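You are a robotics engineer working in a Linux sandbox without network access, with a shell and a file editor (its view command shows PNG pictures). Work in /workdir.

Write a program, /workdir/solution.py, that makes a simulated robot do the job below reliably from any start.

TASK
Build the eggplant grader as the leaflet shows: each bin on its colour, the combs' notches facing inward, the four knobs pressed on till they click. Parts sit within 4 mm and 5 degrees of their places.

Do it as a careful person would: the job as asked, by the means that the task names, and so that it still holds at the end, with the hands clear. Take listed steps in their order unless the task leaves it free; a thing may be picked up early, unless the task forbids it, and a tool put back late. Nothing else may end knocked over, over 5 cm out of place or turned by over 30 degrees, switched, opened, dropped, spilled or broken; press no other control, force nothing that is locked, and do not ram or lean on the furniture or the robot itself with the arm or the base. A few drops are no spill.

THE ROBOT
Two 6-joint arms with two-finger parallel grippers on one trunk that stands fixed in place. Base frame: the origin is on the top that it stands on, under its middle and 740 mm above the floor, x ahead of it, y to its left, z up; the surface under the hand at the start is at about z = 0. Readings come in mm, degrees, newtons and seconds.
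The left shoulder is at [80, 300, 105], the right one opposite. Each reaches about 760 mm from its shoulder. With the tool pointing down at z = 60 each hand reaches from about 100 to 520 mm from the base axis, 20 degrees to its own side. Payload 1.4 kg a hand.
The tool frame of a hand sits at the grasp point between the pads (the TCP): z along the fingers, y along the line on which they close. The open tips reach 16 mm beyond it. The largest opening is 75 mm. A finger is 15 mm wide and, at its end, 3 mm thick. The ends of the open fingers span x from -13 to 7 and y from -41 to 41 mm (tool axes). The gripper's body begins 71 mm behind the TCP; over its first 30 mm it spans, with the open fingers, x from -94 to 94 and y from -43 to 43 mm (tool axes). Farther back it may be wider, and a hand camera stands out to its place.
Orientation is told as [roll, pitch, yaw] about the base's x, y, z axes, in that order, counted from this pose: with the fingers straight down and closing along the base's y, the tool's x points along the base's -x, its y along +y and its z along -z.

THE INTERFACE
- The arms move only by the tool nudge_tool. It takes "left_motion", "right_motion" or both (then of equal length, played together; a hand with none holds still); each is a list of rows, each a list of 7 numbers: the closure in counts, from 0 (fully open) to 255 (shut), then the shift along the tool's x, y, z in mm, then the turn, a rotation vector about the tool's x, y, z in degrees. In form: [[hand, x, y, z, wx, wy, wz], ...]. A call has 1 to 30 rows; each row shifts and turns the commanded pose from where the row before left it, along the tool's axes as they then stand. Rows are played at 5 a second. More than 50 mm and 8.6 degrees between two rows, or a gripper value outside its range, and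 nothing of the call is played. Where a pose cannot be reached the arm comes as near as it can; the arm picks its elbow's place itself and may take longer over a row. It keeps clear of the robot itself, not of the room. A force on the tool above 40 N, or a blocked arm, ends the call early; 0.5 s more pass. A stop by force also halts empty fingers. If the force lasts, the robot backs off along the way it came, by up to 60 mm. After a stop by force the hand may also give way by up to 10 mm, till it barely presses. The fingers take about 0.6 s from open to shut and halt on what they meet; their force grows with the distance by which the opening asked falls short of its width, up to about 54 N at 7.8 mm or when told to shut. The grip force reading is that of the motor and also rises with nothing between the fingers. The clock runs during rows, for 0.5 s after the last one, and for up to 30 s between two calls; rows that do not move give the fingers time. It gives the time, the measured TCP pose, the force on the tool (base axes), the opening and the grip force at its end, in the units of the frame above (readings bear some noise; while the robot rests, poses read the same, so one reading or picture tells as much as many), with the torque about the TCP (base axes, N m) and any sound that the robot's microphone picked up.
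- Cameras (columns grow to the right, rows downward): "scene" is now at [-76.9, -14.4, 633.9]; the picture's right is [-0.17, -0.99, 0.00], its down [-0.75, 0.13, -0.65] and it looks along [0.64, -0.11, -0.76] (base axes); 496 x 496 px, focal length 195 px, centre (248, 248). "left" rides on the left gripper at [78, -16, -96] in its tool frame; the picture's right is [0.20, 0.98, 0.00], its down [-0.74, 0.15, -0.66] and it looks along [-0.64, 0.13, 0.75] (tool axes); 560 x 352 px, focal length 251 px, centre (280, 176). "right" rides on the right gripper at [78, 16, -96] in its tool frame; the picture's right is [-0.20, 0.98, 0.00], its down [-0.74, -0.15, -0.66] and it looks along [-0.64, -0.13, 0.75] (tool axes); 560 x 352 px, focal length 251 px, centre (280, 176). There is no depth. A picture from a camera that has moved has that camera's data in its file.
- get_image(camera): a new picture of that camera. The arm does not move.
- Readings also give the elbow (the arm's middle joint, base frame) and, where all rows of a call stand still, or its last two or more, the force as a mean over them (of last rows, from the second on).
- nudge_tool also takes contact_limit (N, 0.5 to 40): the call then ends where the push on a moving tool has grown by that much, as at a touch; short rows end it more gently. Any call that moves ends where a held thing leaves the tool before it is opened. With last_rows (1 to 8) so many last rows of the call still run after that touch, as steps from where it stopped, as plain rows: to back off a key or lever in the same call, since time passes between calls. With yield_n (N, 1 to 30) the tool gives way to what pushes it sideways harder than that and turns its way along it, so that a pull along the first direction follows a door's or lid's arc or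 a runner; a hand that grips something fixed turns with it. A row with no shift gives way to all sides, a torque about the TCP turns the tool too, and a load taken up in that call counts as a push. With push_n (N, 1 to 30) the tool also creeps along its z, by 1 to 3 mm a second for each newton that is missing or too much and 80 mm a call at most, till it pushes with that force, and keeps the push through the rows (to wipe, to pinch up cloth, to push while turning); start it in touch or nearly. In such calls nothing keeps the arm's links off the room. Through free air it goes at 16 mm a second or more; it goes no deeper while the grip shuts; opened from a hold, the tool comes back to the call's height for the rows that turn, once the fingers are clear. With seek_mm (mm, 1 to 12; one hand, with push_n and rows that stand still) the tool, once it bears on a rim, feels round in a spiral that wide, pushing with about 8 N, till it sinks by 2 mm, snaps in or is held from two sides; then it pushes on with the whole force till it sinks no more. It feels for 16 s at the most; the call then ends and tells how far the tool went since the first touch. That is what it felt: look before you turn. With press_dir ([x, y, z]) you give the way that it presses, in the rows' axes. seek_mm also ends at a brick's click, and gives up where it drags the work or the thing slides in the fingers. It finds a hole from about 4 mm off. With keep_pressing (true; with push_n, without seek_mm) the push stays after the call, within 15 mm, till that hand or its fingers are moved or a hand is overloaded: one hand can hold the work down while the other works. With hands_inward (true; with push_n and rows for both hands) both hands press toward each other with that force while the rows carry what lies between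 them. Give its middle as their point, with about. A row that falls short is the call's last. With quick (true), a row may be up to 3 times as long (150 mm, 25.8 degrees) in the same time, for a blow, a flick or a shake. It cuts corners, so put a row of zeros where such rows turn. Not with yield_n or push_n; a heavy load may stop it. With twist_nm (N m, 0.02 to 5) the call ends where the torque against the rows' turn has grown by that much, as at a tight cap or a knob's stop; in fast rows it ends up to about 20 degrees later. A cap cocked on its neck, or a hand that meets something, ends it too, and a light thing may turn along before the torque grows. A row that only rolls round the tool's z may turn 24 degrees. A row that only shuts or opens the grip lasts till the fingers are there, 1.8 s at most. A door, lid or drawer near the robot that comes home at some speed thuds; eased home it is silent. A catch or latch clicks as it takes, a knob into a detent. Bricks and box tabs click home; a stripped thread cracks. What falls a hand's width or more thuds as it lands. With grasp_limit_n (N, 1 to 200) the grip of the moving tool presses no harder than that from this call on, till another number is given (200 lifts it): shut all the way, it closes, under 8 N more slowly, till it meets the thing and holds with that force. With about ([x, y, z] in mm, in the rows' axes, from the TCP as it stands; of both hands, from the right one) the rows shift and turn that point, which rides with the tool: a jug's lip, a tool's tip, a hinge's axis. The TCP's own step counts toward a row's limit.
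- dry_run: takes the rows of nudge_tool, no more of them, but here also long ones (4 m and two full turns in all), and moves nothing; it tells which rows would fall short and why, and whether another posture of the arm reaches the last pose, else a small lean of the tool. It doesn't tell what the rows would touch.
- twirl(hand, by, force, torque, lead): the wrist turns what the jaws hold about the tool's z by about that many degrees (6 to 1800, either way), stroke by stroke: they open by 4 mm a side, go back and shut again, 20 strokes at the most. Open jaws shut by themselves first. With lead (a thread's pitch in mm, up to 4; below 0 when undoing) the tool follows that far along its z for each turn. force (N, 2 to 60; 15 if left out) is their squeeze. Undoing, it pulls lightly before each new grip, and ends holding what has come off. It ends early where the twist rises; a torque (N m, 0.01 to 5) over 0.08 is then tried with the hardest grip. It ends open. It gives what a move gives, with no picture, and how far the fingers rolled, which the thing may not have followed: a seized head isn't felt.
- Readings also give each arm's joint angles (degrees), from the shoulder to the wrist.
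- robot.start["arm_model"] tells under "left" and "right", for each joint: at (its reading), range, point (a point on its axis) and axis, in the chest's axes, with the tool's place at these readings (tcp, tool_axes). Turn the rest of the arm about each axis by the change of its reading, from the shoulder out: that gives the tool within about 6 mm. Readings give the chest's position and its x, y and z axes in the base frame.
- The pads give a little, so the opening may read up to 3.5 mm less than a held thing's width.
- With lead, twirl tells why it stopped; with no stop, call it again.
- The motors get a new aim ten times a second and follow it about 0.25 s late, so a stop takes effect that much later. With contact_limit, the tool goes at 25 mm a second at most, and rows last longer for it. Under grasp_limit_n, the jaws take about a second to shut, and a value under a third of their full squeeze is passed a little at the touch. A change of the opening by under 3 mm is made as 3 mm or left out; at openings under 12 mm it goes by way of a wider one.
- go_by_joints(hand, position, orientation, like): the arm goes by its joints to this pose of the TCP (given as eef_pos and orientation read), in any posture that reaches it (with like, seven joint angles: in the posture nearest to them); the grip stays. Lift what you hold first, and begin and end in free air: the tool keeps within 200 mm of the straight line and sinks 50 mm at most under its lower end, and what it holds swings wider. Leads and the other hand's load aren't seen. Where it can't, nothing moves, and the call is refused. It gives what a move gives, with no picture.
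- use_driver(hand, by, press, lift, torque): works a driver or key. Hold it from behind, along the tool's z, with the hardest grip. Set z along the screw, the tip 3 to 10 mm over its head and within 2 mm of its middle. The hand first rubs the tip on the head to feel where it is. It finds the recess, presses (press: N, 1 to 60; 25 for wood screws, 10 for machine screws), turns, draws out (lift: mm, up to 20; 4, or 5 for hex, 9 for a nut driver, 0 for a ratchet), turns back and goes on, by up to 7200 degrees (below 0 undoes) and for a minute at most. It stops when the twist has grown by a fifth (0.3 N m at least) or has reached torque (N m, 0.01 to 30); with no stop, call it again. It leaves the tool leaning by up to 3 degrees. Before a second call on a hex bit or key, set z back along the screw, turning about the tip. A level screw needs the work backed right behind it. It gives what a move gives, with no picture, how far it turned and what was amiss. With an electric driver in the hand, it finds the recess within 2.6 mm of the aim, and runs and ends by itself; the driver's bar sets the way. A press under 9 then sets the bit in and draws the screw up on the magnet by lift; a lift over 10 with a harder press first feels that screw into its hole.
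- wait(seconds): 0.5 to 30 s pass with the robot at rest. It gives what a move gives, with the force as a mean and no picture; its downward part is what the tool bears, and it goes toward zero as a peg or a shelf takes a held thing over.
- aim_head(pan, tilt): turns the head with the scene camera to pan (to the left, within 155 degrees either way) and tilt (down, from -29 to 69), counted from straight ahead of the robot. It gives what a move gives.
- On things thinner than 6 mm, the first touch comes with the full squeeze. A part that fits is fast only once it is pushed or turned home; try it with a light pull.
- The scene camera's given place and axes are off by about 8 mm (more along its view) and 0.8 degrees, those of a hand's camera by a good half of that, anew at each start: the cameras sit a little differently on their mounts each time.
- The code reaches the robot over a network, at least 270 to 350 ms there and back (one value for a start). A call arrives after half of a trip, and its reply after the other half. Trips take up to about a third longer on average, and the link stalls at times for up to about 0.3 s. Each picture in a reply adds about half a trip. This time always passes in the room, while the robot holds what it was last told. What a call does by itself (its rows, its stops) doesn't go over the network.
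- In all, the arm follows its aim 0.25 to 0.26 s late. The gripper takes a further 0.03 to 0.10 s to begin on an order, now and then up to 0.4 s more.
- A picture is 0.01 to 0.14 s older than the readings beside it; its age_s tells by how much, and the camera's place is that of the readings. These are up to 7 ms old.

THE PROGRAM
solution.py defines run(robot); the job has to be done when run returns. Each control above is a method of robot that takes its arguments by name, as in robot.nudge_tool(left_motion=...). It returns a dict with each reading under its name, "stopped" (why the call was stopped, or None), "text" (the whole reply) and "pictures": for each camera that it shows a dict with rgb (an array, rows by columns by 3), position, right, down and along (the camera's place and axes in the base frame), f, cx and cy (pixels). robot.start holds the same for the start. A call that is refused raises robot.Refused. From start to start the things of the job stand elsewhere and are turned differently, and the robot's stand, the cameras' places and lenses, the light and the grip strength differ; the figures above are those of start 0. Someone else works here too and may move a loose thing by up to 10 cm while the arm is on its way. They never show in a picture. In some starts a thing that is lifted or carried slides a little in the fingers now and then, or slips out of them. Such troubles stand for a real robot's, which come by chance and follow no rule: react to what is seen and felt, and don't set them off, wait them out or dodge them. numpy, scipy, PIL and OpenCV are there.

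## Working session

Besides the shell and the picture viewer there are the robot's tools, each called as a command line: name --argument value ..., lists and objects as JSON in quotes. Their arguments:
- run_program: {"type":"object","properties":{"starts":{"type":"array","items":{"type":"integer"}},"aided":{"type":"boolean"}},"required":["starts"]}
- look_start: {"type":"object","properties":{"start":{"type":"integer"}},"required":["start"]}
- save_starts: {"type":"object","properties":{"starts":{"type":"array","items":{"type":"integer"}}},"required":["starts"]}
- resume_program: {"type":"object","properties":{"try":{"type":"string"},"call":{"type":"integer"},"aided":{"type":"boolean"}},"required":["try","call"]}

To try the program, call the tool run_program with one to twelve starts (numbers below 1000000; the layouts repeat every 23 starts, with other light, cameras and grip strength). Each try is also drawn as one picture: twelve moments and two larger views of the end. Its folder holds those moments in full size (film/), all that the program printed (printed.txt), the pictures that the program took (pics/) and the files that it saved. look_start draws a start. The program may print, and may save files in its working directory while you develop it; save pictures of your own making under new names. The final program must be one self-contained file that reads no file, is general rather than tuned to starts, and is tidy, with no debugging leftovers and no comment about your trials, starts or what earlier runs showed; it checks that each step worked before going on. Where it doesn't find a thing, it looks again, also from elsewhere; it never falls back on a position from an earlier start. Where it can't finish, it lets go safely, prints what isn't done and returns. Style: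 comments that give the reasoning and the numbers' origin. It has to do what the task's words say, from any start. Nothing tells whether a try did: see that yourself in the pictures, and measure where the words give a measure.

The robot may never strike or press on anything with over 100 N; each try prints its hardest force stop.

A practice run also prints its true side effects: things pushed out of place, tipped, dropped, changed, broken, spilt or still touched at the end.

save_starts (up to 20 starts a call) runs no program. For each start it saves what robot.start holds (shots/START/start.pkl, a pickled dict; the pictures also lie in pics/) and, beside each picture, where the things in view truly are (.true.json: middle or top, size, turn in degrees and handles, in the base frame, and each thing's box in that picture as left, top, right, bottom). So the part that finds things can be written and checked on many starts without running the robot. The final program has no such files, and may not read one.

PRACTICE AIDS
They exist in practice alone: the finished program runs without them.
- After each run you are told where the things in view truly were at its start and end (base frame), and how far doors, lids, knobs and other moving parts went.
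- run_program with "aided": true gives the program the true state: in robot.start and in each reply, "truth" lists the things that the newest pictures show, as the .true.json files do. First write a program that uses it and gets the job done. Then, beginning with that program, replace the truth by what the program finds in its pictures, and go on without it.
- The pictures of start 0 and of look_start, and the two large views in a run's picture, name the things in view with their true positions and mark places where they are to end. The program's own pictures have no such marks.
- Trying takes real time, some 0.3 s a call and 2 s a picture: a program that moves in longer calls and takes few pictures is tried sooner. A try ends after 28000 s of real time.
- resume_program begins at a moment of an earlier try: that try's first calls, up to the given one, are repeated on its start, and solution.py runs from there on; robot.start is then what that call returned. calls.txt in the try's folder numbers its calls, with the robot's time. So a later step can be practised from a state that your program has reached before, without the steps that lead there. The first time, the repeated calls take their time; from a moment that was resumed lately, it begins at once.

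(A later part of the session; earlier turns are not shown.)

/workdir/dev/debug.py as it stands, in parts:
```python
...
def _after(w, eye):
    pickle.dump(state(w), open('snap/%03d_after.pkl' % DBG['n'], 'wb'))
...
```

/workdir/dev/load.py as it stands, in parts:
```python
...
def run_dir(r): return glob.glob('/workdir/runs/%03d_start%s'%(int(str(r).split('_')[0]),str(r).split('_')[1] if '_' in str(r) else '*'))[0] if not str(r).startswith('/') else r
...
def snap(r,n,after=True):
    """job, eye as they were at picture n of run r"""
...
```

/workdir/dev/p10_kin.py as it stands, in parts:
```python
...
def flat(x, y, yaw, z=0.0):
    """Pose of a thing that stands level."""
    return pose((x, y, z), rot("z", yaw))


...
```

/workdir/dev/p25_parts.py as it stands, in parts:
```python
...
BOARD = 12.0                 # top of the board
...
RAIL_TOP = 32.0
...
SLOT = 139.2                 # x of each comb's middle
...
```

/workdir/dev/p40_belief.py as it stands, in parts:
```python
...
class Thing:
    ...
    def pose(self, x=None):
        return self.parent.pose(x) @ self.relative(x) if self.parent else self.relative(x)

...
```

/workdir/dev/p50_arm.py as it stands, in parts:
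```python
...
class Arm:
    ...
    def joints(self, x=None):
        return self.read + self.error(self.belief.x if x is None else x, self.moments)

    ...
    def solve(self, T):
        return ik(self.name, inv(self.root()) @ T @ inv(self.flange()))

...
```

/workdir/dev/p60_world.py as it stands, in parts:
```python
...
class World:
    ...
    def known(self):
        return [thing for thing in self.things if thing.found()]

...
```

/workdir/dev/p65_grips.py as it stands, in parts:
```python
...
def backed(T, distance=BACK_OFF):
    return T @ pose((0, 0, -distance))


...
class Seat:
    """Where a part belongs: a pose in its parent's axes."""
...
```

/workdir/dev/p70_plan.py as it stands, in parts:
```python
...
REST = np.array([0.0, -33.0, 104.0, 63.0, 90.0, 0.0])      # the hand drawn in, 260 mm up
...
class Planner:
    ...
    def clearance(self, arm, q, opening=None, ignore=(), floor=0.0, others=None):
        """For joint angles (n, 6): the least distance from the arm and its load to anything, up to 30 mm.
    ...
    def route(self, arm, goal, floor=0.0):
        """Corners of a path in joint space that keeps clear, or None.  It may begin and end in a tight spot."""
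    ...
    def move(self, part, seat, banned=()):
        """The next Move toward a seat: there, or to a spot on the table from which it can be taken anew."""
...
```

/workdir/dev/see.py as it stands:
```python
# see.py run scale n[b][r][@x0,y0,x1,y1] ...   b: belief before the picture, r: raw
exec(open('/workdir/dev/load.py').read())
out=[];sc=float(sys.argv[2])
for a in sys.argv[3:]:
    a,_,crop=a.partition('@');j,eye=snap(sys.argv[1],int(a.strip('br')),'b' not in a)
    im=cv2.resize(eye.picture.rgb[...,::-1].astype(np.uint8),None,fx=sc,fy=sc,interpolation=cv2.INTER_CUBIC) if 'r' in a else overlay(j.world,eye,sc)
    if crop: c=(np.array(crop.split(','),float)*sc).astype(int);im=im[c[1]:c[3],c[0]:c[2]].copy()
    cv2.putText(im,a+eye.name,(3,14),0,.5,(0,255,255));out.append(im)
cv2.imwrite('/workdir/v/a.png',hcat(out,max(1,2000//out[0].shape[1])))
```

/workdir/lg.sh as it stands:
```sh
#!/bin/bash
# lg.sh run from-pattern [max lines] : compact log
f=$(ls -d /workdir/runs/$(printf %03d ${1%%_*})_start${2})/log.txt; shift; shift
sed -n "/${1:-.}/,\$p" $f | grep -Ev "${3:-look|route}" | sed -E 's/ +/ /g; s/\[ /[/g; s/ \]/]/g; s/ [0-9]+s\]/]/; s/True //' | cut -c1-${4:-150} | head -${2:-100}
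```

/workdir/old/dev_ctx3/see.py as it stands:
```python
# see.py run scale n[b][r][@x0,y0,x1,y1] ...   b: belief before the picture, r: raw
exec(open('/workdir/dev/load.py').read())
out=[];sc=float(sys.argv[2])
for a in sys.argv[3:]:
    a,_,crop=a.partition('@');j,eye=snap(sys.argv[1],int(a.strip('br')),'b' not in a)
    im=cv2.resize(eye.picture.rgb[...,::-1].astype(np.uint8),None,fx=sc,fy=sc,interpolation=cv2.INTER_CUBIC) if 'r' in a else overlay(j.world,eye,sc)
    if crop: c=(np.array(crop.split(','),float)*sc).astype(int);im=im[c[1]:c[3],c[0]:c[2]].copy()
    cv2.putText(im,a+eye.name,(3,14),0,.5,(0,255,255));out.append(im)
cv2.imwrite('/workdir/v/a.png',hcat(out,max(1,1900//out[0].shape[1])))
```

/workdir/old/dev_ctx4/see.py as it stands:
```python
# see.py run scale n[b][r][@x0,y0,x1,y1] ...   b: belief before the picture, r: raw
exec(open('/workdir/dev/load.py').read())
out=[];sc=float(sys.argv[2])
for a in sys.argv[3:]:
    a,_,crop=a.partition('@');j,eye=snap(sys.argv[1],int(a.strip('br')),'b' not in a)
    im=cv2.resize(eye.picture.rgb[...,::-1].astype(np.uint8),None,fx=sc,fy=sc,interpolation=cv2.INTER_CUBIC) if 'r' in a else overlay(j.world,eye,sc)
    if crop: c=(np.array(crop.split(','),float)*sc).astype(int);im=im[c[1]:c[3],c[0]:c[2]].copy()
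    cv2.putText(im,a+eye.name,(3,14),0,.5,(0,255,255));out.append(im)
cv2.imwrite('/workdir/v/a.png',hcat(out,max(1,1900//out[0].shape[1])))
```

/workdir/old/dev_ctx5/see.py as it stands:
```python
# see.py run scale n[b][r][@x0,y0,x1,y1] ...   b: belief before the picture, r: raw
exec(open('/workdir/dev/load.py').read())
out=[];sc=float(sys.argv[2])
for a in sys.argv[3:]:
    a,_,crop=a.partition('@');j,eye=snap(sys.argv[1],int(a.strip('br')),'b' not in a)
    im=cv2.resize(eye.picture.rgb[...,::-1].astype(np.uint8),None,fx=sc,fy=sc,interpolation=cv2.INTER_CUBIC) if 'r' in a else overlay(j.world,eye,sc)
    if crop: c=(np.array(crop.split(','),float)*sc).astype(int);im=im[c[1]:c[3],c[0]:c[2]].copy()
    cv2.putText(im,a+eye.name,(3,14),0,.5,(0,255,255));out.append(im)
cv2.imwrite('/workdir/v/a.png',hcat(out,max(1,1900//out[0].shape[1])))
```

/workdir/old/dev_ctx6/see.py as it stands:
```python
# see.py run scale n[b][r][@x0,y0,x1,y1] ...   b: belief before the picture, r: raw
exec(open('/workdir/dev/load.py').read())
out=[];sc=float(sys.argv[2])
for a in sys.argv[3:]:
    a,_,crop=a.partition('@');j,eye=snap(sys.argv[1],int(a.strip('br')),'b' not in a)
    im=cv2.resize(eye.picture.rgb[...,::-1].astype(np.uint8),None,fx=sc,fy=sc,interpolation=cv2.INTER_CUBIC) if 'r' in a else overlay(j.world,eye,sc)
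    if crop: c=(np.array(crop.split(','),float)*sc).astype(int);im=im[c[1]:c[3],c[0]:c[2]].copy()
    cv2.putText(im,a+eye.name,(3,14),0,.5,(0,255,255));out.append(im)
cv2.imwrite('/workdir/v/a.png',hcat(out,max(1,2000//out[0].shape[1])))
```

View /workdir/v/a.png

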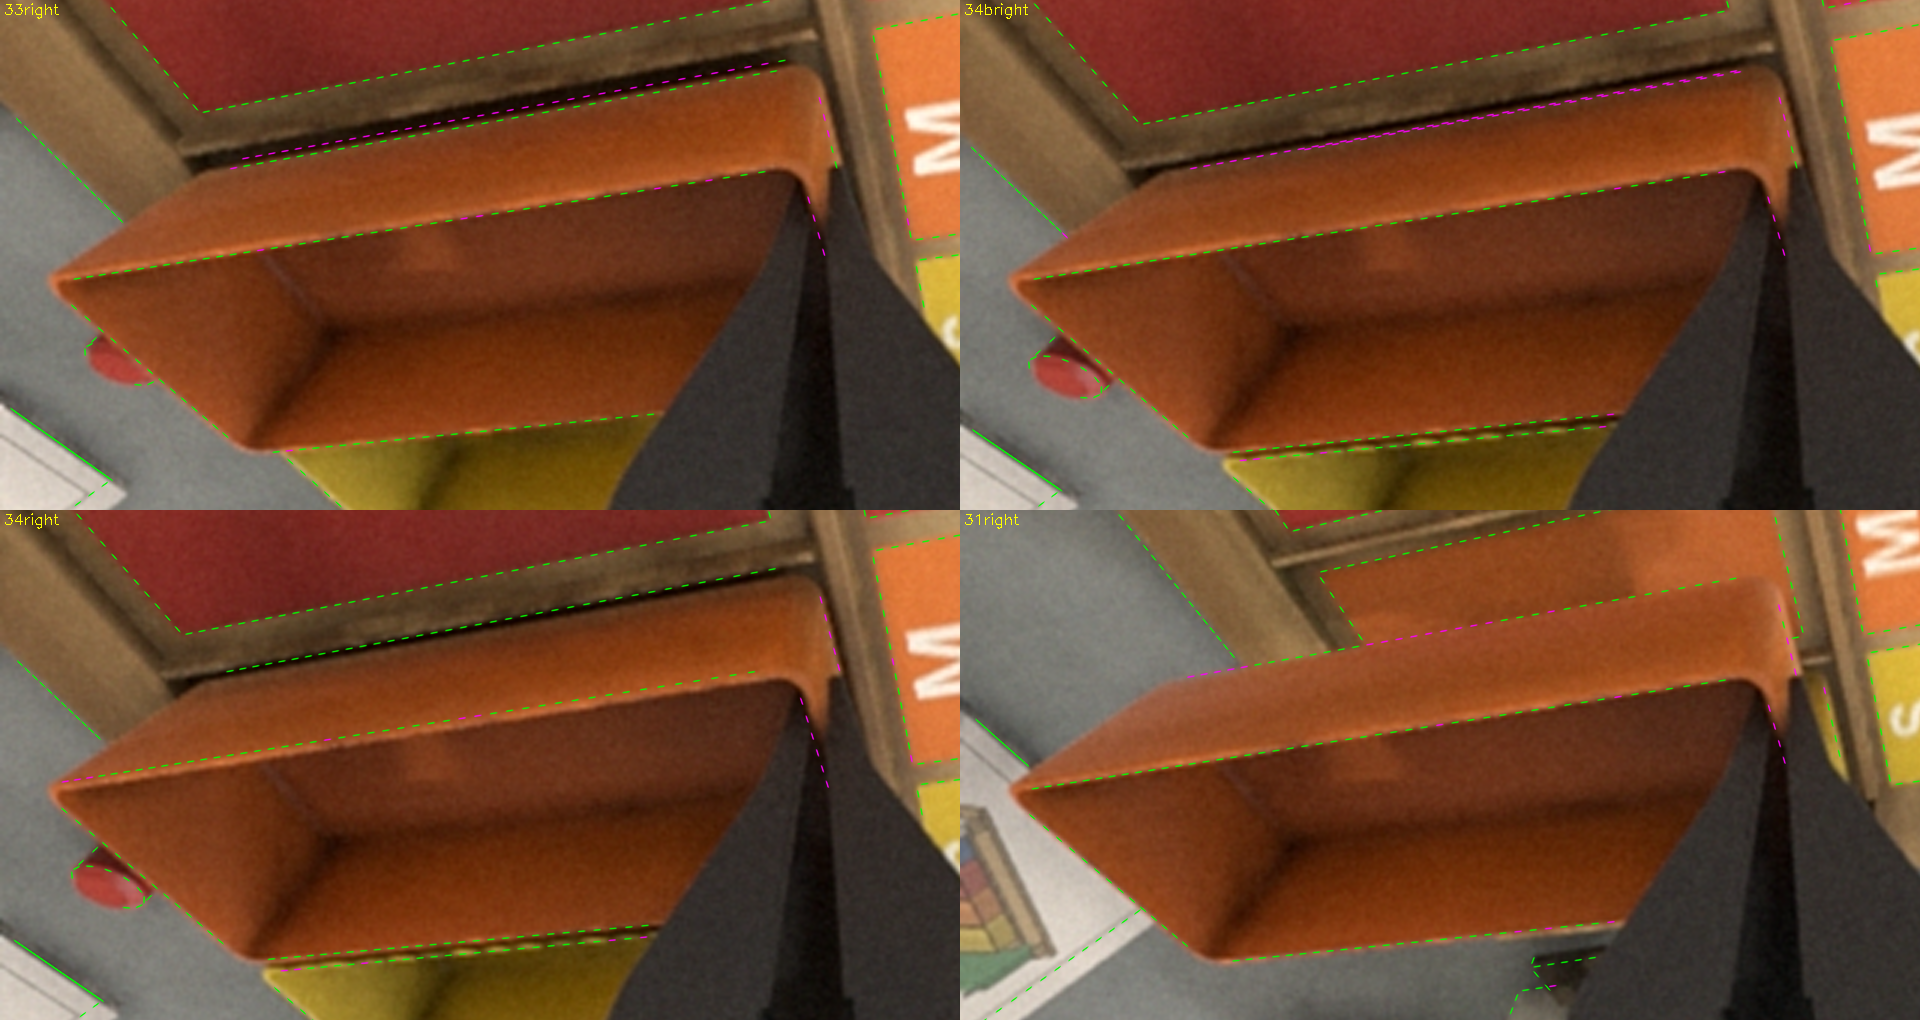

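```bash
cd /workdir; ./lg.sh 25 2 "INSTALL red" 75 "route|    go |look" 150
```

```text
[108 p37] INSTALL red bin [308.9 -548.5 -0.1] -> [309. -128.4 12.]
[108 p37] move right cost 0.0 direct lean 8 grasp [26.4 0. 30.] lean 8
[111 p38] TRUE [-29.2 2. 32.] z[12.0, 52.0] tilt 0 | est-true [-0.3 -0.6 0.1] z 12.1 52.2
[113 p39] TRUE [-29.2 2. 32.] z[12.0, 52.0] tilt 0 | est-true [-0.3 -0.6 0.1] z 12.1 52.2
[118 p39] held width 2.1 [-1.4 1.5 -1. -0.1 -0.2 0.]
[120 p40] TRUE [447. 29.3 52.] z[31.0, 72.0] tilt 1 | est-true [4.5 0.8 0.] z 31.7 72.3
[122 p41] TRUE [32.3 -3.8 95.] z[74.0, 116.0] tilt 1 | est-true [0.4 0.5 0.2] z 74.3 116.0
[124 p42] TRUE [31.1 0.2 47.] z[26.0, 68.0] tilt 1 | est-true [0.1 -0.1 0.3] z 26.7 67.8
[126 p43] TRUE [31. 1.2 40.] z[19.0, 61.0] tilt 1 | est-true [-0.2 -0.7 0.4] z 20.2 60.6
[126 p43] hover 0 aim [0. 0. 7.] is [0.4 0.5 8.2 0.4 0.5 8.5]
[128 p44] TRUE [30. 1.1 33.] z[12.0, 54.0] tilt 1 | est-true [0.5 -0.8 0.3] z 13.0 53.6
[128 p44] ENDS IN 2 [0.3 0.4 1. -0. 0.4 1.6]
[133 p45] TRUE [30.1 0.1 32.] z[12.0, 52.0] tilt 0 | est-true [0.2 -0.8 0.6] z 12.6 52.7
[134 p45] SITS red bin [0. -0.2 0.1 -0.5 -0.2 0.1]
[134 p45] INSTALL blue bin [608. -490.1 -0.1] -> [304. -188.9 12.]
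[134 p45] move right cost 3.4 direct lean 45 grasp [0. 73.8 30.] lean 45
[137 p46] TRUE [30.1 0.1 32.] z[12.0, 52.0] tilt 0 | est-true [0.1 -0.3 0.1] z 12.1 52.1
[139 p47] TRUE [30.1 0.1 32.] z[12.0, 52.0] tilt 0 | est-true [0.1 -0.3 0.1] z 12.1 52.1
[142 p47] held width 2.1 [0.1 0.4 -0.5 0. 0.3 0.3]
[144 p48] TRUE [364.3 323.2 43.] z[22.0, 65.0] tilt 1 | est-true [0.8 1.4 1.] z 22.4 65.6
[145 p48] CALL nudge_tool stopped in row 23 (right hand): the held thing left the tool; the commanded pose is now the measured one stopped in row 23 (
[145 p48] MISHAP the blue bin slipped out
[163 p53] found blue bin scene 0.70 [503.3 -188.9 -0.] 89
[167 p54] found blue bin right 0.51 [416. -177.1 -0.] 84
[167 p54] found blue bin right 0.51 [416. -177.1 -0.] 84
[169 p55] found blue bin right 0.65 [416.8 -203.4 0.] 110
[169 p55] TRUE [80.4 111.9 33.] z[1.0, 64.0] tilt 9 | est-true [15.8 1.5 -12.6] z 0.2 40.6
[169 p55] found blue bin right 0.63 [419.3 -204.6 -0.] 112
[169 p55] confirmed blue bin [416.8 -203.7 0.] 110
[169 p55] move right cost 2.2 direct lean 2 grasp [-26.4 0. 30.] lean 2
[171 p56] found blue bin right 0.65 [421.1 -182.1 0.] 90
[171 p56] TRUE [80.4 111.9 33.] z[1.0, 64.0] tilt 9 | est-true [-5.9 4. -12.6] z 0.2 40.7
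[171 p56] move right cost 2.1 direct lean 2 grasp [-26.4 0. 30.] lean 2
[173 p57] found blue bin right 0.54 [421.4 -190.9 0.] 97
[173 p57] TRUE [80.4 111.9 33.] z[1.0, 64.0] tilt 9 | est-true [-5.9 4.1 -12.6] z 0.2 40.7
[175 p58] found blue bin right 0.52 [418.7 -191.7 0.] 97
[175 p58] TRUE [80.4 111.9 33.] z[1.0, 64.0] tilt 9 | est-true [-4.5 3.7 -12.6] z 0.2 40.7
[178 p58] held width 2.1 [-1.1 0.1 -0. 0.1 -0.2 0.5]
[180 p59] TRUE [76.3 112.6 102.] z[69.0, 134.0] tilt 9 | est-true [0.5 0.2 -0.2] z 69.4 134.2
[182 p60] TRUE [91.2 0.4 96.] z[75.0, 117.0] tilt 1 | est-true [2.3 0.1 -0.3] z 75.1 116.4
[184 p61] TRUE [89.2 0.2 45.] z[25.0, 66.0] tilt 1 | est-true [0.5 -1.3 -0.8] z 24.0 64.4
[186 p62] TRUE [90.1 1.3 41.] z[20.0, 61.0] tilt 1 | est-true [0.5 -1.2 -1.5] z 19.4 59.6
[186 p62] hover 0 aim [0. 0. 7.] is [-0.2 0.1 7.6 -0.6 0.1 7.4]
[188 p63] TRUE [91.1 1.4 34.] z[14.0, 55.0] tilt 1 | est-true [0.3 -2.4 -0.9] z 12.9 53.3
[188 p63] ENDS IN 2 [0.2 -1.1 1.3 0.8 -1.1 1.]
[193 p64] TRUE [91.1 1.4 32.] z[12.0, 52.0] tilt 0 | est-true [-0.4 1.1 -0.4] z 9.9 53.4
[194 p64] SITS blue bin [-0.2 2.3 0. 0.3 2.3 -0.2]
[194 p64] INSTALL green comb [304.2 173.2 8.5] -> [319.4 39.1 12.1]
[194 p64] move left cost 0.2 direct lean 15 grasp [0. 0. 84.2] lean 15
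[198 p65] TRUE [91.1 1.4 32.] z[12.0, 52.0] tilt 0 | est-true [0.1 0.4 -0.1] z 11.8 52.0
[200 p66] TRUE [91.1 1.4 32.] z[12.0, 52.0] tilt 0 | est-true [0.1 0.5 -0.1] z 11.8 52.0
[204 p66] held width 15.8 [-0.6 -0.4 0.3 -0. -0.2 -0.1]
[206 p67] TRUE [-269.5 -30.9 112.] z[47.0, 177.0] tilt 0 | est-true [-1.6 0.3 -0.3] z 46.0 177.4
[208 p68] TRUE [-140.1 -2.8 131.] z[62.0, 199.0] tilt 2 | est-true [-0.8 -0.1 1.4] z 64.9 199.8
[211 p69] TRUE [-140.1 -2.8 131.] z[62.0, 199.0] tilt 2 | est-true [-0.7 0.3 0.9] z 64.4 199.4
[213 p70] TRUE [-136.4 1.5 107.] z[37.0, 177.0] tilt 3 | est-true [-0.4 -0.5 1.] z 39.3 176.7
[214 p71] TRUE [-136.4 1.5 107.] z[37.0, 176.0] tilt 3 | est-true [-0.4 -0.3 0.7] z 38.8 176.6
[221 p72] TRUE [-138.4 0.3 101.] z[31.0, 171.0] tilt 3 | est-true [-0.6 0.2 1.2] z 32.9 171.5
[221 p72] hover 0 aim [0. 2.5 22.] is [-0.3 2.8 21.6 -0. 2.5 30.8]
[223 p73] TRUE [-139.4 0.3 94.] z[25.0, 164.0] tilt 3 | est-true [0.8 0.7 1.4] z 26.2 164.7
[223 p73] ENDS IN 1 [-0.4 2.3 14.9 -0.8 2.1 23.9]
[226 p74] TRUE [-139.4 1.3 86.] z[19.0, 152.0] tilt 1 | est-true [0.3 -0.1 0.6] z 21.0 152.3
[226 p74] ENDS IN 2 [-0. -0.3 9.2 -0.3 -0.3 11.9]
[232 p75] TRUE [-138.4 0.3 76.] z[12.0, 141.0] tilt 0 | est-true [-0.4 -0.9 0.2] z 10.6 141.8
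[233 p76] TRUE [-138.4 0.3 76.] z[12.0, 141.0] tilt 0 | est-true [-0.6 -0.6 0.2] z 11.2 141.2
[234 p76] SITS green comb [-0.5 0.1 0.4 -0.2 0.1 -0.3]
[234 p76] INSTALL white comb [305.5 120.3 8.] -> [301.3 -236.8 11.9]
[234 p76] move right cost 0.7 direct lean 30 grasp [0. 10. 59.6] lean 30
[238 p77] TRUE [-138.4 0.3 76.] z[12.0, 141.0] tilt 0 | est-true [-0.4 -0.6 0.1] z 11.8 140.5
[240 p78] TRUE [-138.4 0.3 76.] z[12.0, 141.0] tilt 0 | est-true [-0.5 -0.6 0.1] z 11.8 140.5
[243 p78] held width 15.8 [-0.8 -0.2 -0.4 0. -0.1 0.1]
[245 p79] TRUE [-214.8 -25. 98.] z[46.0, 150.0] tilt 1 | est-true [-0. 0.5 0.1] z 45.9 150.4
[247 p80] TRUE [140.4 -1.2 121.] z[68.0, 174.0] tilt 1 | est-true [0.6 0.6 -1.] z 67.5 172.4
[250 p81] TRUE [140.4 -1.2 121.] z[68.0, 174.0] tilt 1 | est-true [0.9 -0.6 -0.] z 68.2 173.8
[252 p82] TRUE [140.4 -1.2 96.] z[40.0, 152.0] tilt 2 | est-true [0.2 -0.2 0.2] z 40.0 152.4
```

```bash
cd /workdir; cat > dev/t_lead.py <<'E'
exec(open('/workdir/dev/load.py').read())
for r in ('25_2','25_3','25_4','25_5','25_7','25_8','25_9'):
    d=run_dir(r);L=[];G=[]
    for f in sorted(glob.glob(d+'/snap/*_after.pkl'))[20::3]:
        s=pickle.load(open(f,'rb'));L+= [a['lead'] for a in s['arms']];G+=[a['lag'] for a in s['arms']]
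    L=np.array(L);print(r,'lead sd',L.std(0),'max',np.abs(L).max(0),'lag',np.mean(G,0),np.max(G,0))
E
python3 dev/t_lead.py
```

```text
25_2 lead sd [0.28 0.15 0.3  0.18 0.22 0.25] max [0.78 0.68 0.98 0.57 0.77 0.77] lag [0.14 0.25 0.26 0.2  0.26 0.21] [0.24 0.46 0.64 0.36 0.5  0.39]
25_3 lead sd [0.06 0.17 0.19 0.18 0.13 0.1 ] max [0.25 0.32 0.42 0.32 0.28 0.43] lag [0.22 0.23 0.24 0.26 0.17 0.21] [0.34 0.41 0.32 0.31 0.23 0.31]
25_4 lead sd [0.22 0.17 0.32 0.35 0.19 0.2 ] max [0.67 0.55 1.15 0.99 0.48 0.64] lag [0.15 0.28 0.23 0.23 0.22 0.2 ] [0.24 0.48 0.54 0.45 0.32 0.34]
25_5 lead sd [0.22 0.36 0.52 0.45 0.17 0.25] max [0.56 0.87 1.18 1.12 0.46 0.58] lag [0.16 0.28 0.27 0.2  0.2  0.18] [0.37 0.55 0.46 0.34 0.37 0.35]
25_7 lead sd [0.3  0.24 0.54 0.42 0.21 0.39] max [0.91 0.81 1.82 1.49 0.59 1.14] lag [0.15 0.25 0.25 0.2  0.24 0.22] [0.3  0.6  0.55 0.57 0.37 0.45]
25_8 lead sd [0.31 0.29 0.28 0.28 0.25 0.29] max [0.98 0.61 0.74 1.67 0.7  1.05] lag [0.21 0.25 0.22 0.19 0.24 0.22] [0.54 0.53 0.43 0.46 0.38 0.46]
25_9 lead sd [0.37 0.54 0.63 0.43 0.39 0.68] max [1.41 2.06 2.5  1.33 1.29 2.5 ] lag [0.23 0.39 0.37 0.23 0.24 0.28] [0.47 1.2  1.2  0.5  0.69 1.19]
```

```bash
cd /workdir; cat > dev/t_track.py <<'E'
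# python3 dev/t_track.py RUN name-part [from to]: when do the true poses of matching things change
import sys,glob,pickle,numpy as np
r=sys.argv[1].split('_');d='/workdir/runs/%03d_start%s'%(int(r[0]),r[1]);last={}
lo,hi=(int(sys.argv[3]),int(sys.argv[4])) if len(sys.argv)>3 else (0,9999)
for f in sorted(glob.glob(d+'/snap/[0-9][0-9][0-9].pkl')):
    n=int(f[-7:-4])
    if not lo<=n<=hi: continue
    s=pickle.load(open(f,'rb'));T=s['truth'];T=T.get('things') if isinstance(T,dict) else T
    for t in T or []:
        if sys.argv[2] in t['name']:
            k=t['name'],t.get('colour'),t.get('color');v=np.r_[t['centre'],t['yaw'],t.get('tilt',0)]
            L=last.setdefault(k,[])
            if not any(np.abs(v-u).max()<1.1 for u in L): L.append(v);print('p%d c%d'%(n,s['calls']),t['name'],v,t['foot_top_z'])
E
python3 dev/t_track.py 25_2 "size bin" 44 300 | head -40;  python3 dev/t_track.py 25_2 "grader base"
```

```text
p44 c128 size bin [319.  -7.  32.  86.   0.] [12.0, 52.0]
p44 c128 size bin [317. -69.  32. -94.   0.] [12.0, 52.0]
p44 c128 size bin [ 312. -128.   33.  -94.    1.] [12.0, 54.0]
p44 c128 size bin [ 611. -484.   20.   21.    0.] [0.0, 40.0]
p48 c144 size bin [ 610. -484.   43.   21.    1.] [22.0, 65.0]
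p49 c150 size bin [ 419. -186.   33.   95.    9.] [1.0, 64.0]
p59 c180 size bin [316. -66.  32. -93.   0.] [12.0, 52.0]
p59 c180 size bin [ 311. -127.   34.  -91.    6.] [12.0, 57.0]
p59 c180 size bin [ 420. -182.  102.   92.    9.] [69.0, 134.0]
p60 c182 size bin [ 307. -189.   96.   86.    1.] [75.0, 117.0]
p61 c184 size bin [ 307. -187.   45.   86.    1.] [25.0, 66.0]
p62 c186 size bin [ 308. -188.   41.   86.    1.] [20.0, 61.0]
p63 c188 size bin [ 308. -189.   34.   86.    1.] [14.0, 55.0]
p64 c193 size bin [ 308. -189.   32.   86.    0.] [12.0, 52.0]
p1 c7 grader base [313. -98.  16. -94.   0.] [0.0, 32.0]
```

```bash
cd /workdir; ./lg.sh 25 3 "INSTALL white" 12 "    go " 190; ./lg.sh 25 7 "INSTALL" 400 "    go |look|TRUE|hover|ENDS|route .* [0-9] " 170 | sed -n 1,32p
```

```text
[218 p72] INSTALL white comb [326.5 158.7 8.2] -> [361.5 -206.2 11.7]
[218 p72] move right cost 1.1 direct lean 45 grasp [0. 10. 59.6] lean 45
[218 p72] route left 1 [290.6 300. 264.3]
[220 p72] route right None [273.8 156.9 108.8]
[220 p72] MISHAP no free way for the right arm
[220 p72] move right cost 4.1 direct lean 45 grasp [0. 10. 59.6] lean 45
[220 p72] route right None [273.8 156.9 108.8]
[220 p72] MISHAP no free way for the right arm
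[220 p72] move right cost 6.7 direct lean 38 grasp [0. 20. 59.6] lean 37
[220 p72] route right None [269.3 156.7 113.5]
[220 p72] MISHAP no free way for the right arm
[220 p72] move right cost 8.9 via [305.1 -376.5] lean 23 grasp [0. 50. 59.6] lean 23
[55 p20] INSTALL yellow bin [240.4 -348. 0.1] -> [332.8 74.3 12.1]
[55 p20] move right cost 0.5 direct lean 15 grasp [-26.4 -15. 30.] lean 15
[63 p22] held width 2.0 [-1. -1.3 -0.5 0.2 -0.2 -0.]
[80 p28] SITS yellow bin [0.2 -0.4 0.2 0.4 -0.4 0.2]
[80 p28] INSTALL orange bin [205.9 -270.9 -0.1] -> [335.1 13.8 12.1]
[80 p28] move right cost 2.0 direct lean 8 grasp [0. -73.8 30.] lean 8
[88 p30] held width 2.0 [-0.3 0.3 0.5 -0. 0. 0.]
[120 p43] SITS orange bin False [3. 0.8 3.2 3. 0.8 3.5]
[120 p43] move right cost 0.1 direct lean 15 grasp [26.4 0. 30.] lean 15
[128 p45] held width 2.0 [1.3 -1.1 2. 0.5 -0.2 -0.1]
[148 p52] SITS orange bin [0.4 -0.5 0.1 -0.2 -0.5 0.]
[148 p52] INSTALL red bin [110.7 -482.3 -0.1] -> [337.4 -47.8 12.]
[148 p52] move right cost 0.0 direct lean 8 grasp [26.4 0. 30.] lean 8
[157 p54] held width 2.3 [-0.3 0.8 0.2 -0.1 -0.1 0.]
[174 p60] SITS red bin False [0.2 -0.2 3.7 0.1 -0.2 0.3]
[174 p60] move right cost 0.0 direct lean 7 grasp [26.4 0. 30.] lean 8
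[184 p62] held width 2.0 [-0.1 0.2 -0.3 -0. -0.2 -0.]
[200 p68] SITS red bin [0.4 -0. 0.1 -0.9 -0. 0.1]
[200 p68] INSTALL blue bin [477.1 -428.5 0.1] -> [339.2 -108.7 12.]
[200 p68] move right cost 2.0 direct lean 2 grasp [-10. 73.8 30.] lean 2
[210 p70] held width 2.0 [0. 0.7 -0.8 -0.2 -0. -0.2]
[230 p77] SITS blue bin [-0.3 0.9 0. -1. 0.9 0.1]
[230 p77] INSTALL green comb [285.6 268.2 8.4] -> [331.9 121.2 12.1]
[230 p77] move left cost 0.1 direct lean 15 grasp [0. 0. 84.2] lean 15
[239 p79] held width 15.7 [-0.6 0.3 -1.4 0.1 0. -0.1]
[270 p91] SITS green comb [-0. 0.3 0.4 0.4 0.3 -0.1]
[270 p91] INSTALL white comb [289.1 214.3 8.4] -> [341.7 -155.4 12.]
[270 p91] move left cost 5.1 via [242.7 -234.7] lean 38 grasp [0. 10. 59.6] lean 38
[281 p93] held width 15.7 [0.9 0.7 -0.4 -0.1 0.1 -0.1]
[283 p94] route left None [241.3 -230.3 115.3]
[283 p94] MISHAP no free way for the left arm
[297 p98] move right cost 4.4 via [288.9 -423.7] lean 8 grasp [0. 0. 59.6] lean 8
```

```bash
cd /workdir; cat > dev/t_route.py <<'E'
exec(open('/workdir/dev/load.py').read())
j,eye=snap('25_3',72);w=j.world;p=j.planner
L,R=w.arms
L.read=L.read+REST-L.joints()
part=j.combs[1];seat=Seat(j.base,flat(SLOT,0,180,BOARD),RAIL_TOP-BOARD,[((0,y,0),j.base) for y in (-90,90)],(1.0,3.0),2.5)
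m=p.move(part,seat);print(m.arm.name,m.cost)
arm=m.arm;arm.width=34
g=arm.solve(backed(part.pose()@m.grasp));print(g,'start',arm.joints(), arm.pose()[:3,3])
far=np.array([[1e4,0,0,1.]])
print('goal',p.clearance(arm,g,floor=-10),'no other',p.clearance(arm,g,floor=-10,others=far),'floor35',p.clearance(arm,g,floor=35))
for t in w.known(): 
    c=p.clearance(arm,g,floor=-10,others=far,ignore=[u for u in w.known() if u is not t])
    if c<30: print(t.name,c)
t=time.time();print(p.route(arm,g,35),time.time()-t)
j,eye=snap('25_7',94);w=j.world;p=j.planner;L,R=w.arms;print(L.joints(),R.joints(),R.pose()[:3,3])
E
python3 dev/t_route.py; ./lg.sh 25 3 "INSTALL white" 60 "    go " 120 | tail -22 | cut -c1-100 | grep -v MISHAP | tail -8
```

```text
right 1.1275521122101935
[ 74.15  42.43  54.72  65.61 131.73  65.57] start [25.53 18.02 93.57 70.84 60.52 25.98] [294.55 -80.6  112.46]
goal [-3.3] no other [9.] floor35 [-3.3]
white comb [9.]
None 0.005179166793823242
[-30.55 -28.87 132.68  44.06  70.01 -28.05] [  0.02 -33.05 103.57  63.4   90.41   0.04] [ 290.97 -297.47  266.22]
 File "solution.py", line 2643, in g
 r = f(self, *a, **k)
 File "solution.py", line 2643, in g
 r = f(self, *a, **k)
 File "solution.py", line 2290, in install
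 raise Mishap(f"the {part.name} is not in its place")
<run_path>.Mishap: the white comb is not in its place
```

```bash
cd /workdir; ./lg.sh 25 5 "INSTALL green" 48 "route|    go " 150
```

```text
[167 p56] INSTALL green comb [310.9 185.8 8.3] -> [341.7 35. 12.1]
[167 p56] move left cost 0.3 direct lean 23 grasp [0. 0. 84.2] lean 22
[171 p57] TRUE [92. -1.4 32.] z[12.0, 52.0] tilt 0 | est-true [-0.3 -0.2 -0.1] z 11.9 51.9
[171 p57] look left leaflet base yellowb greenco whiteco rodrest rod rod rod rod keeperb keeperb 
[173 p58] TRUE [92. -1.4 32.] z[12.0, 52.0] tilt 0 | est-true [-0.3 -0.2 -0.1] z 11.9 51.9
[173 p58] look left leaflet base yellowb greenco whiteco rod rod rod keeperb keeperb 
[176 p58] held width 15.9 [-0. -0.6 -1.1 -0.1 0. -0.2]
[178 p59] TRUE [-288.4 -35. 112.] z[47.0, 177.0] tilt 0 | est-true [-0.8 -0.9 0.6] z 48.3 177.0
[178 p59] look left leaflet base yellowb greenco whiteco rodrest rod rod rod rod keeperb 
[180 p60] TRUE [-139. 1.6 135.] z[71.0, 200.0] tilt 0 | est-true [-0.6 0.2 0.5] z 70.9 200.2
[180 p60] look left leaflet base yellowb orangeb redbin greenco whiteco rodrest rod rod rod rod keeperb keeperb 
[183 p61] TRUE [-139. 1.6 135.] z[71.0, 200.0] tilt 0 | est-true [-0.5 0.9 0.9] z 71.2 200.7
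[183 p61] look right leaflet base yellowb orangeb greenco knob knob 
[185 p62] TRUE [-137. -2.4 105.] z[37.0, 172.0] tilt 2 | est-true [-0.8 0.8 0.1] z 36.8 173.4
[185 p62] look left leaflet base yellowb orangeb redbin greenco whiteco rodrest rod rod rod rod keeperb keeperb 
[186 p63] TRUE [-137. -2.4 105.] z[37.0, 172.0] tilt 2 | est-true [-0.8 0.6 0.2] z 36.9 173.6
[186 p63] look right leaflet base yellowb orangeb greenco rod knob knob 
[190 p64] TRUE [-138. -2.4 103.] z[34.0, 171.0] tilt 2 | est-true [-0.6 0.3 0.2] z 34.0 172.5
[190 p64] look right leaflet base yellowb orangeb greenco rod knob knob 
[192 p65] TRUE [-138. -1.4 102.] z[33.0, 171.0] tilt 3 | est-true [-0.3 0.6 0.2] z 32.5 171.8
[192 p65] look right leaflet base yellowb orangeb greenco rod knob knob 
[195 p66] TRUE [-139. -0.4 103.] z[34.0, 171.0] tilt 2 | est-true [-0.1 -0. 0.2] z 33.9 172.5
[195 p66] look right leaflet base yellowb orangeb greenco rod knob knob 
[195 p66] hover 0 aim [0. 2.5 22.] is [0.3 3. 22.6 0.2 2.7 31.8]
[197 p67] TRUE [-140. -1.4 94.] z[26.0, 162.0] tilt 2 | est-true [0.1 0.2 1.] z 26.0 164.1
[197 p67] look right leaflet base yellowb orangeb greenco rod knob knob 
[197 p67] ENDS IN 1 [-0.8 1.9 14.7 -0.8 1.7 23.3]
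[200 p68] TRUE [-139. -2.4 85.] z[20.0, 150.0] tilt 0 | est-true [-1.1 0.8 0.8] z 19.8 151.7
[200 p68] look right leaflet base yellowb orangeb greenco rod knob knob 
[200 p68] ENDS IN 2 [-1.3 -0.5 8.1 -1. -0.5 11.3]
[206 p69] TRUE [-139. -0.4 76.] z[12.0, 141.0] tilt 0 | est-true [-2.3 -0.2 -0.1] z 10.6 141.2
[206 p69] look left leaflet base yellowb orangeb redbin combhol greenco whiteco rodrest rod rod rod rod keeperb keeperb 
[207 p70] TRUE [-139. -0.4 76.] z[12.0, 141.0] tilt 0 | est-true [-2.2 0.3 -0.] z 10.5 141.4
[207 p70] look right leaflet base yellowb orangeb greenco knob knob 
[208 p70] SITS green comb False [-4.3 0.6 -1.1 -4.1 0.6 0.9]
[208 p70] move left cost 0.3 direct lean 23 grasp [0. 0. 84.2] lean 22
[212 p71] TRUE [-139. -0.4 76.] z[12.0, 141.0] tilt 0 | est-true [-2.2 0.3 -0.] z 10.5 141.5
[212 p71] look left leaflet yellowb orangeb redbin combhol greenco whiteco rodrest rod rod rod rod keeperb keeperb 
[214 p72] TRUE [-139. -0.4 76.] z[12.0, 141.0] tilt 0 | est-true [-2.1 0.3 0.] z 10.5 141.5
[214 p72] look left leaflet base yellowb orangeb redbin combhol greenco whiteco rodrest rod rod rod rod keeperb keeperb 
[218 p72] held width 15.9 [0.7 2.3 1.7 -0.4 -0. 0.2]
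[220 p73] TRUE [-137. -0.4 137.] z[73.0, 202.0] tilt 1 | est-true [-1.4 0.2 0.5] z 72.5 202.5
[220 p73] look left leaflet base yellowb orangeb redbin greenco whiteco rodrest rod rod rod rod keeperb keeperb 
[222 p74] TRUE [-138. -0.4 130.] z[65.0, 196.0] tilt 1 | est-true [-0.4 0.1 0.8] z 66.0 195.7
[222 p74] look left leaflet base yellowb orangeb redbin greenco whiteco rodrest rod rod rod rod keeperb keeperb 
[224 p75] TRUE [-138. -0.4 130.] z[65.0, 196.0] tilt 1 | est-true [-0.5 0.5 0.6] z 65.6 195.6
[224 p75] look right leaflet base yellowb orangeb redbin greenco rod rod rod knob knob 
[226 p76] TRUE [-138. 0.6 108.] z[38.0, 178.0] tilt 3 | est-true [-1.1 0.2 -0.1] z 38.8 177.1
```

```bash
cd /workdir; python3 dev/see.py 25_5 1.7 69b 69 70 68 && echo ok
```

```text
ok
```

View /workdir/v/a.png

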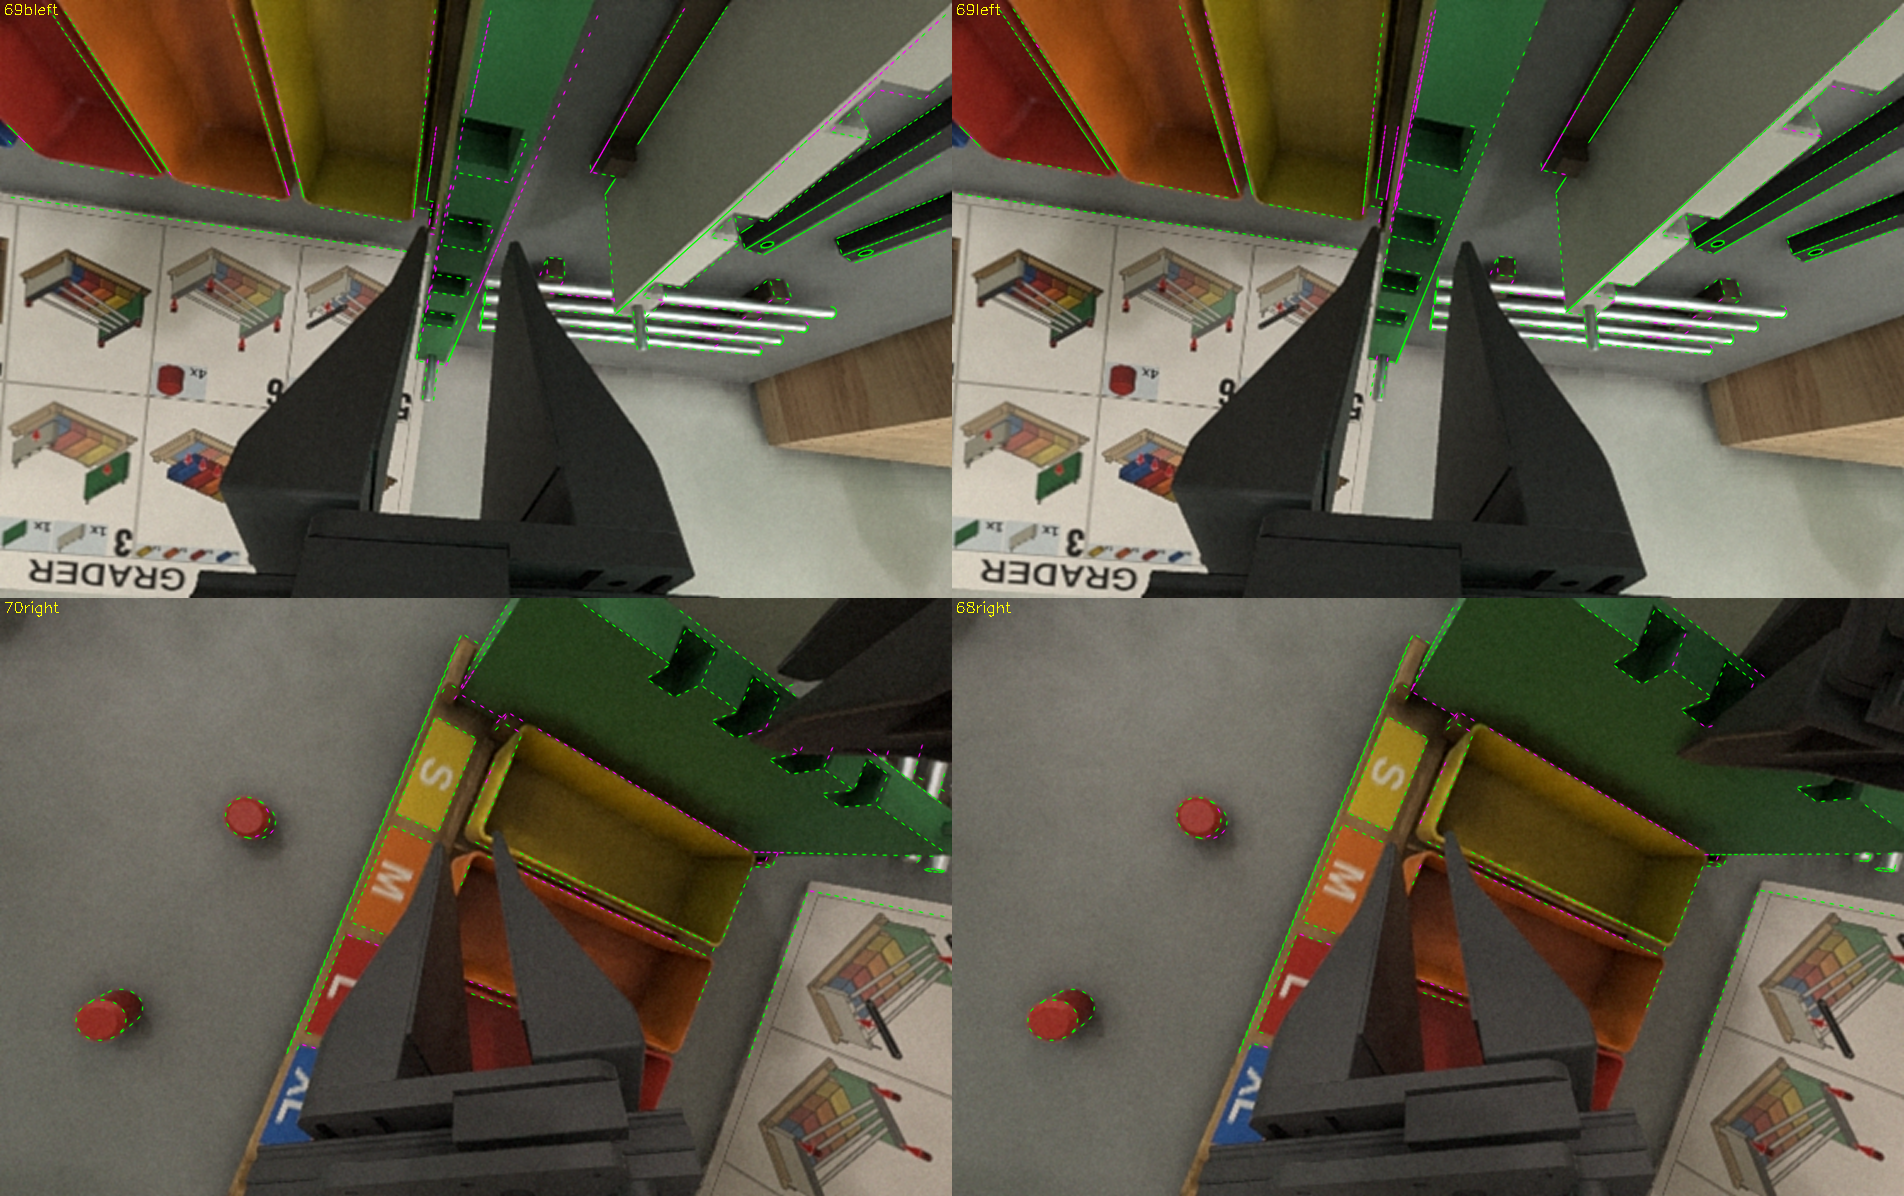

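```bash
cd /workdir; ./lg.sh 25 9 "INSTALL keeper" 400 "    go |route .* [0-9] |hover|ENDS" 150 | awk '/INSTALL keeper/{n++} n>=2' | head -60; python3 dev/t_track.py 25_9 "keeper" 0 400 | tail -22
```

```text
[672 p203] INSTALL keeper bar [729.7 -175.8 -0.] -> [214.5 -136.1 117.3]
[672 p203] move None
[676 p204] TRUE [139. -1.4 99.] z[92.0, 106.0] tilt 0 | est-true [-0.3 1.1 0.9] z 92.8 107.1
[676 p204] look right leaflet keeperb 
[676 p204] MISHAP no way to take the keeper bar to its place
[676 p204] move None
[678 p205] TRUE [139. -1.4 99.] z[92.0, 106.0] tilt 0 | est-true [-0.3 1.1 0.9] z 92.8 107.1
[678 p205] look right leaflet rodrest keeperb 
[678 p205] MISHAP no way to take the keeper bar to its place
[678 p205] move None
[681 p206] TRUE [139. -1.4 99.] z[92.0, 106.0] tilt 0 | est-true [-0.3 1. 0.9] z 92.8 107.1
[681 p206] look right leaflet keeperb knob 
[681 p206] MISHAP no way to take the keeper bar to its place
[681 p206] move None
[684 p207] TRUE [139. -1.4 99.] z[92.0, 106.0] tilt 0 | est-true [-0.3 1. 0.9] z 92.8 107.1
[684 p207] look right keeperb 
[684 p207] MISHAP no way to take the keeper bar to its place
[684 p207] move None
[686 p208] TRUE [139. -1.4 99.] z[92.0, 106.0] tilt 0 | est-true [-0.3 1. 0.9] z 92.8 107.1
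[686 p208] look right leaflet rodrest keeperb 
[686 p208] MISHAP no way to take the keeper bar to its place
[686 p208] move None
[689 p209] TRUE [139. -1.4 99.] z[92.0, 106.0] tilt 0 | est-true [-0.3 1. 0.9] z 92.8 107.1
[689 p209] look right leaflet keeperb 
[689 p209] MISHAP no way to take the keeper bar to its place
[689 p209] move None
[691 p210] TRUE [139. -1.4 99.] z[92.0, 106.0] tilt 0 | est-true [-0.3 1. 0.9] z 92.8 107.1
[691 p210] look right leaflet 
[691 p210] MISHAP no way to take the keeper bar to its place
[691 p210] move None
[693 p211] TRUE [139. -1.4 99.] z[92.0, 106.0] tilt 0 | est-true [-0.3 1. 0.9] z 92.8 107.1
[693 p211] look right leaflet MISSED keeperb
[693 p211] MISHAP no way to take the keeper bar to its place
[695 p212] TRUE [139. -1.4 99.] z[92.0, 106.0] tilt 0 | est-true [-0.2 1. 0.9] z 92.8 107.1
[695 p212] look right leaflet base knob knob 
[695 p212] found keeper bar right 0.65 [643.3 -268.9 -0.] 89
[698 p213] TRUE [139. -1.4 99.] z[92.0, 106.0] tilt 0 | est-true [-0.2 1. 0.9] z 92.8 107.1
[698 p213] look right leaflet MISSED keeperb
[701 p214] TRUE [139. -1.4 99.] z[92.0, 106.0] tilt 0 | est-true [-0.2 1. 0.9] z 92.8 107.1
[701 p214] look right leaflet base keeperb knob knob 
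[701 p214] found keeper bar right 0.60 [641.3 -247.8 0.] 100
[701 p214] confirmed keeper bar [641.3 -247.8 0.] 100
[701 p214] move None
[703 p215] TRUE [139. -1.4 99.] z[92.0, 106.0] tilt 0 | est-true [-0.2 1. 0.9] z 92.8 107.1
[703 p215] look right leaflet base bluebin keeperb knob knob 
[703 p215] MISHAP no way to take the keeper bar to its place
[703 p215] move None
[705 p216] TRUE [139. -1.4 99.] z[92.0, 106.0] tilt 0 | est-true [-0.2 1.1 0.9] z 92.8 107.1
[705 p216] look right leaflet rodrest keeperb knob 
[705 p216] MISHAP no way to take the keeper bar to its place
[705 p216] MISHAP the keeper bar is not in its place
[705 p216] Traceback (most recent call last):
 File "solution.py", line 2758, in run
 job.build()
 ~~~~~~~~~^^
 File "solution.py", line 2553, in build
 step()
 ~~~~^^
 File "solution.py", line 2574, in fit_keepers
 self.fill([Seat(comb, pose(COMB_TOP[comb.colour] * UP), PIN_LENGTH, [((0, y, 0), comb) for y in (-PIN, PIN)])
p1 c7 keeper bar [330. 343.   7. -90.   0.] [0.0, 14.0]
p1 c7 keeper bar [276. 400.   7.  86.   0.] [0.0, 14.0]
p189 c631 keeper bar [333. 344.  43. -90.   1.] [34.0, 51.0]
p190 c633 keeper bar [212. 131. 145. -89.   2.] [137.0, 152.0]
p192 c637 keeper bar [213. 137. 136. -89.   3.] [123.0, 149.0]
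p194 c643 keeper bar [214. 142. 127. -89.   3.] [116.0, 138.0]
p198 c657 keeper bar [214. 142. 129. -89.   3.] [117.0, 141.0]
p199 c659 keeper bar [213. 143. 121. -89.   3.] [109.0, 133.0]
p201 c665 keeper bar [214. 143. 113. -89.   2.] [103.0, 122.0]
p202 c670 keeper bar [215. 143.  99. -89.   0.] [92.0, 106.0]
```

```bash
cd /workdir; grep -E "found keeper|confirmed keeper" runs/025_start*/log.txt | sed -E 's/runs.025_start//; s/.log.txt:/ /; s/ +/ /g' | cut -c1-100 | head -60; python3 dev/see.py 25_9 1.5 204 214 && echo ok
```

```text
2 [7 p1 21s] found keeper bar scene 0.86 [308.8 362.9 -0. ] 39
2 [7 p1 21s] found keeper bar scene 0.90 [351.4 236.5 0. ] 94
2 [49 p18 97s] confirmed keeper bar [352.8 232.3 0. ] 93
2 [52 p19 103s] confirmed keeper bar [311.3 358.5 -0. ] 37
2 [496 p164 904s] found keeper bar right 0.87 [131.7 62. 0. ] 1
3 [7 p1 21s] found keeper bar scene 0.89 [407.4 372.8 -0. ] 174
3 [7 p1 21s] found keeper bar scene 0.91 [251.2 326.7 -0. ] 85
3 [51 p18 106s] confirmed keeper bar [402.3 373.5 0. ] 174
3 [53 p19 110s] confirmed keeper bar [244.2 329.3 0. ] 85
4 [7 p1 21s] found keeper bar scene 0.92 [278.5 256.9 0. ] 98
4 [7 p1 22s] found keeper bar scene 0.89 [297.2 388.7 -0. ] 111
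4 [52 p19 109s] confirmed keeper bar [277.9 256.6 0. ] 97
4 [54 p20 114s] confirmed keeper bar [296.3 387.9 0. ] 110
5 [7 p1 20s] found keeper bar scene 0.90 [331. 344.2 0. ] 70
5 [7 p1 20s] found keeper bar scene 0.86 [334.2 259.4 -0. ] 81
5 [53 p19 106s] confirmed keeper bar [332.2 342.7 -0. ] 70
5 [55 p20 109s] found keeper bar left 0.91 [336.3 257.4 0. ] 82
5 [55 p20 109s] confirmed keeper bar [336.3 257.4 0. ] 82
6 [7 p1 21s] found keeper bar scene 0.88 [335.6 364.9 -0. ] 28
6 [7 p1 22s] found keeper bar scene 0.92 [326.5 228.7 -0. ] 91
6 [47 p17 98s] confirmed keeper bar [335.5 367.3 0. ] 27
6 [47 p17 98s] confirmed keeper bar [325.1 230.4 0. ] 90
7 [10 p2 31s] found keeper bar scene 0.90 [278.7 339.8 -0. ] 99
7 [10 p2 31s] found keeper bar scene 0.90 [139.1 455.6 0. ] 61
7 [52 p19 107s] confirmed keeper bar [288. 335.2 0. ] 97
7 [52 p19 107s] confirmed keeper bar [154.2 456.1 -0. ] 59
8 [7 p1 19s] found keeper bar scene 0.88 [327.3 354.9 0. ] 101
8 [7 p1 20s] found keeper bar scene 0.90 [312.2 238.3 0. ] 95
8 [56 p19 116s] confirmed keeper bar [306.9 241.6 0. ] 95
8 [59 p20 123s] confirmed keeper bar [321.4 357.5 -0. ] 100
9 [7 p1 20s] found keeper bar scene 0.89 [287.2 411. -0. ] 87
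9 [58 p20 116s] found keeper bar left 0.89 [318.1 352.5 0. ] 91
9 [58 p20 116s] confirmed keeper bar [318.1 352.5 0. ] 91
9 [78 p27 162s] found keeper bar scene 0.65 [ 56.1 486.4 0. ] 122
9 [98 p34 206s] found keeper bar scene 0.67 [ 49.3 496.9 0. ] 126
9 [111 p38 232s] found keeper bar right 0.69 [ 643.7 -264.7 0. ] 90
9 [114 p39 240s] found keeper bar right 0.70 [ 729.3 -176.9 -0. ] 4
9 [114 p39 240s] confirmed keeper bar [ 729.3 -176.9 -0. ] 4
9 [695 p212 1394s] found keeper bar right 0.65 [ 643.3 -268.9 -0. ] 89
9 [701 p214 1406s] found keeper bar right 0.60 [ 641.3 -247.8 0. ] 100
9 [701 p214 1406s] confirmed keeper bar [ 641.3 -247.8 0. ] 100
ok
```

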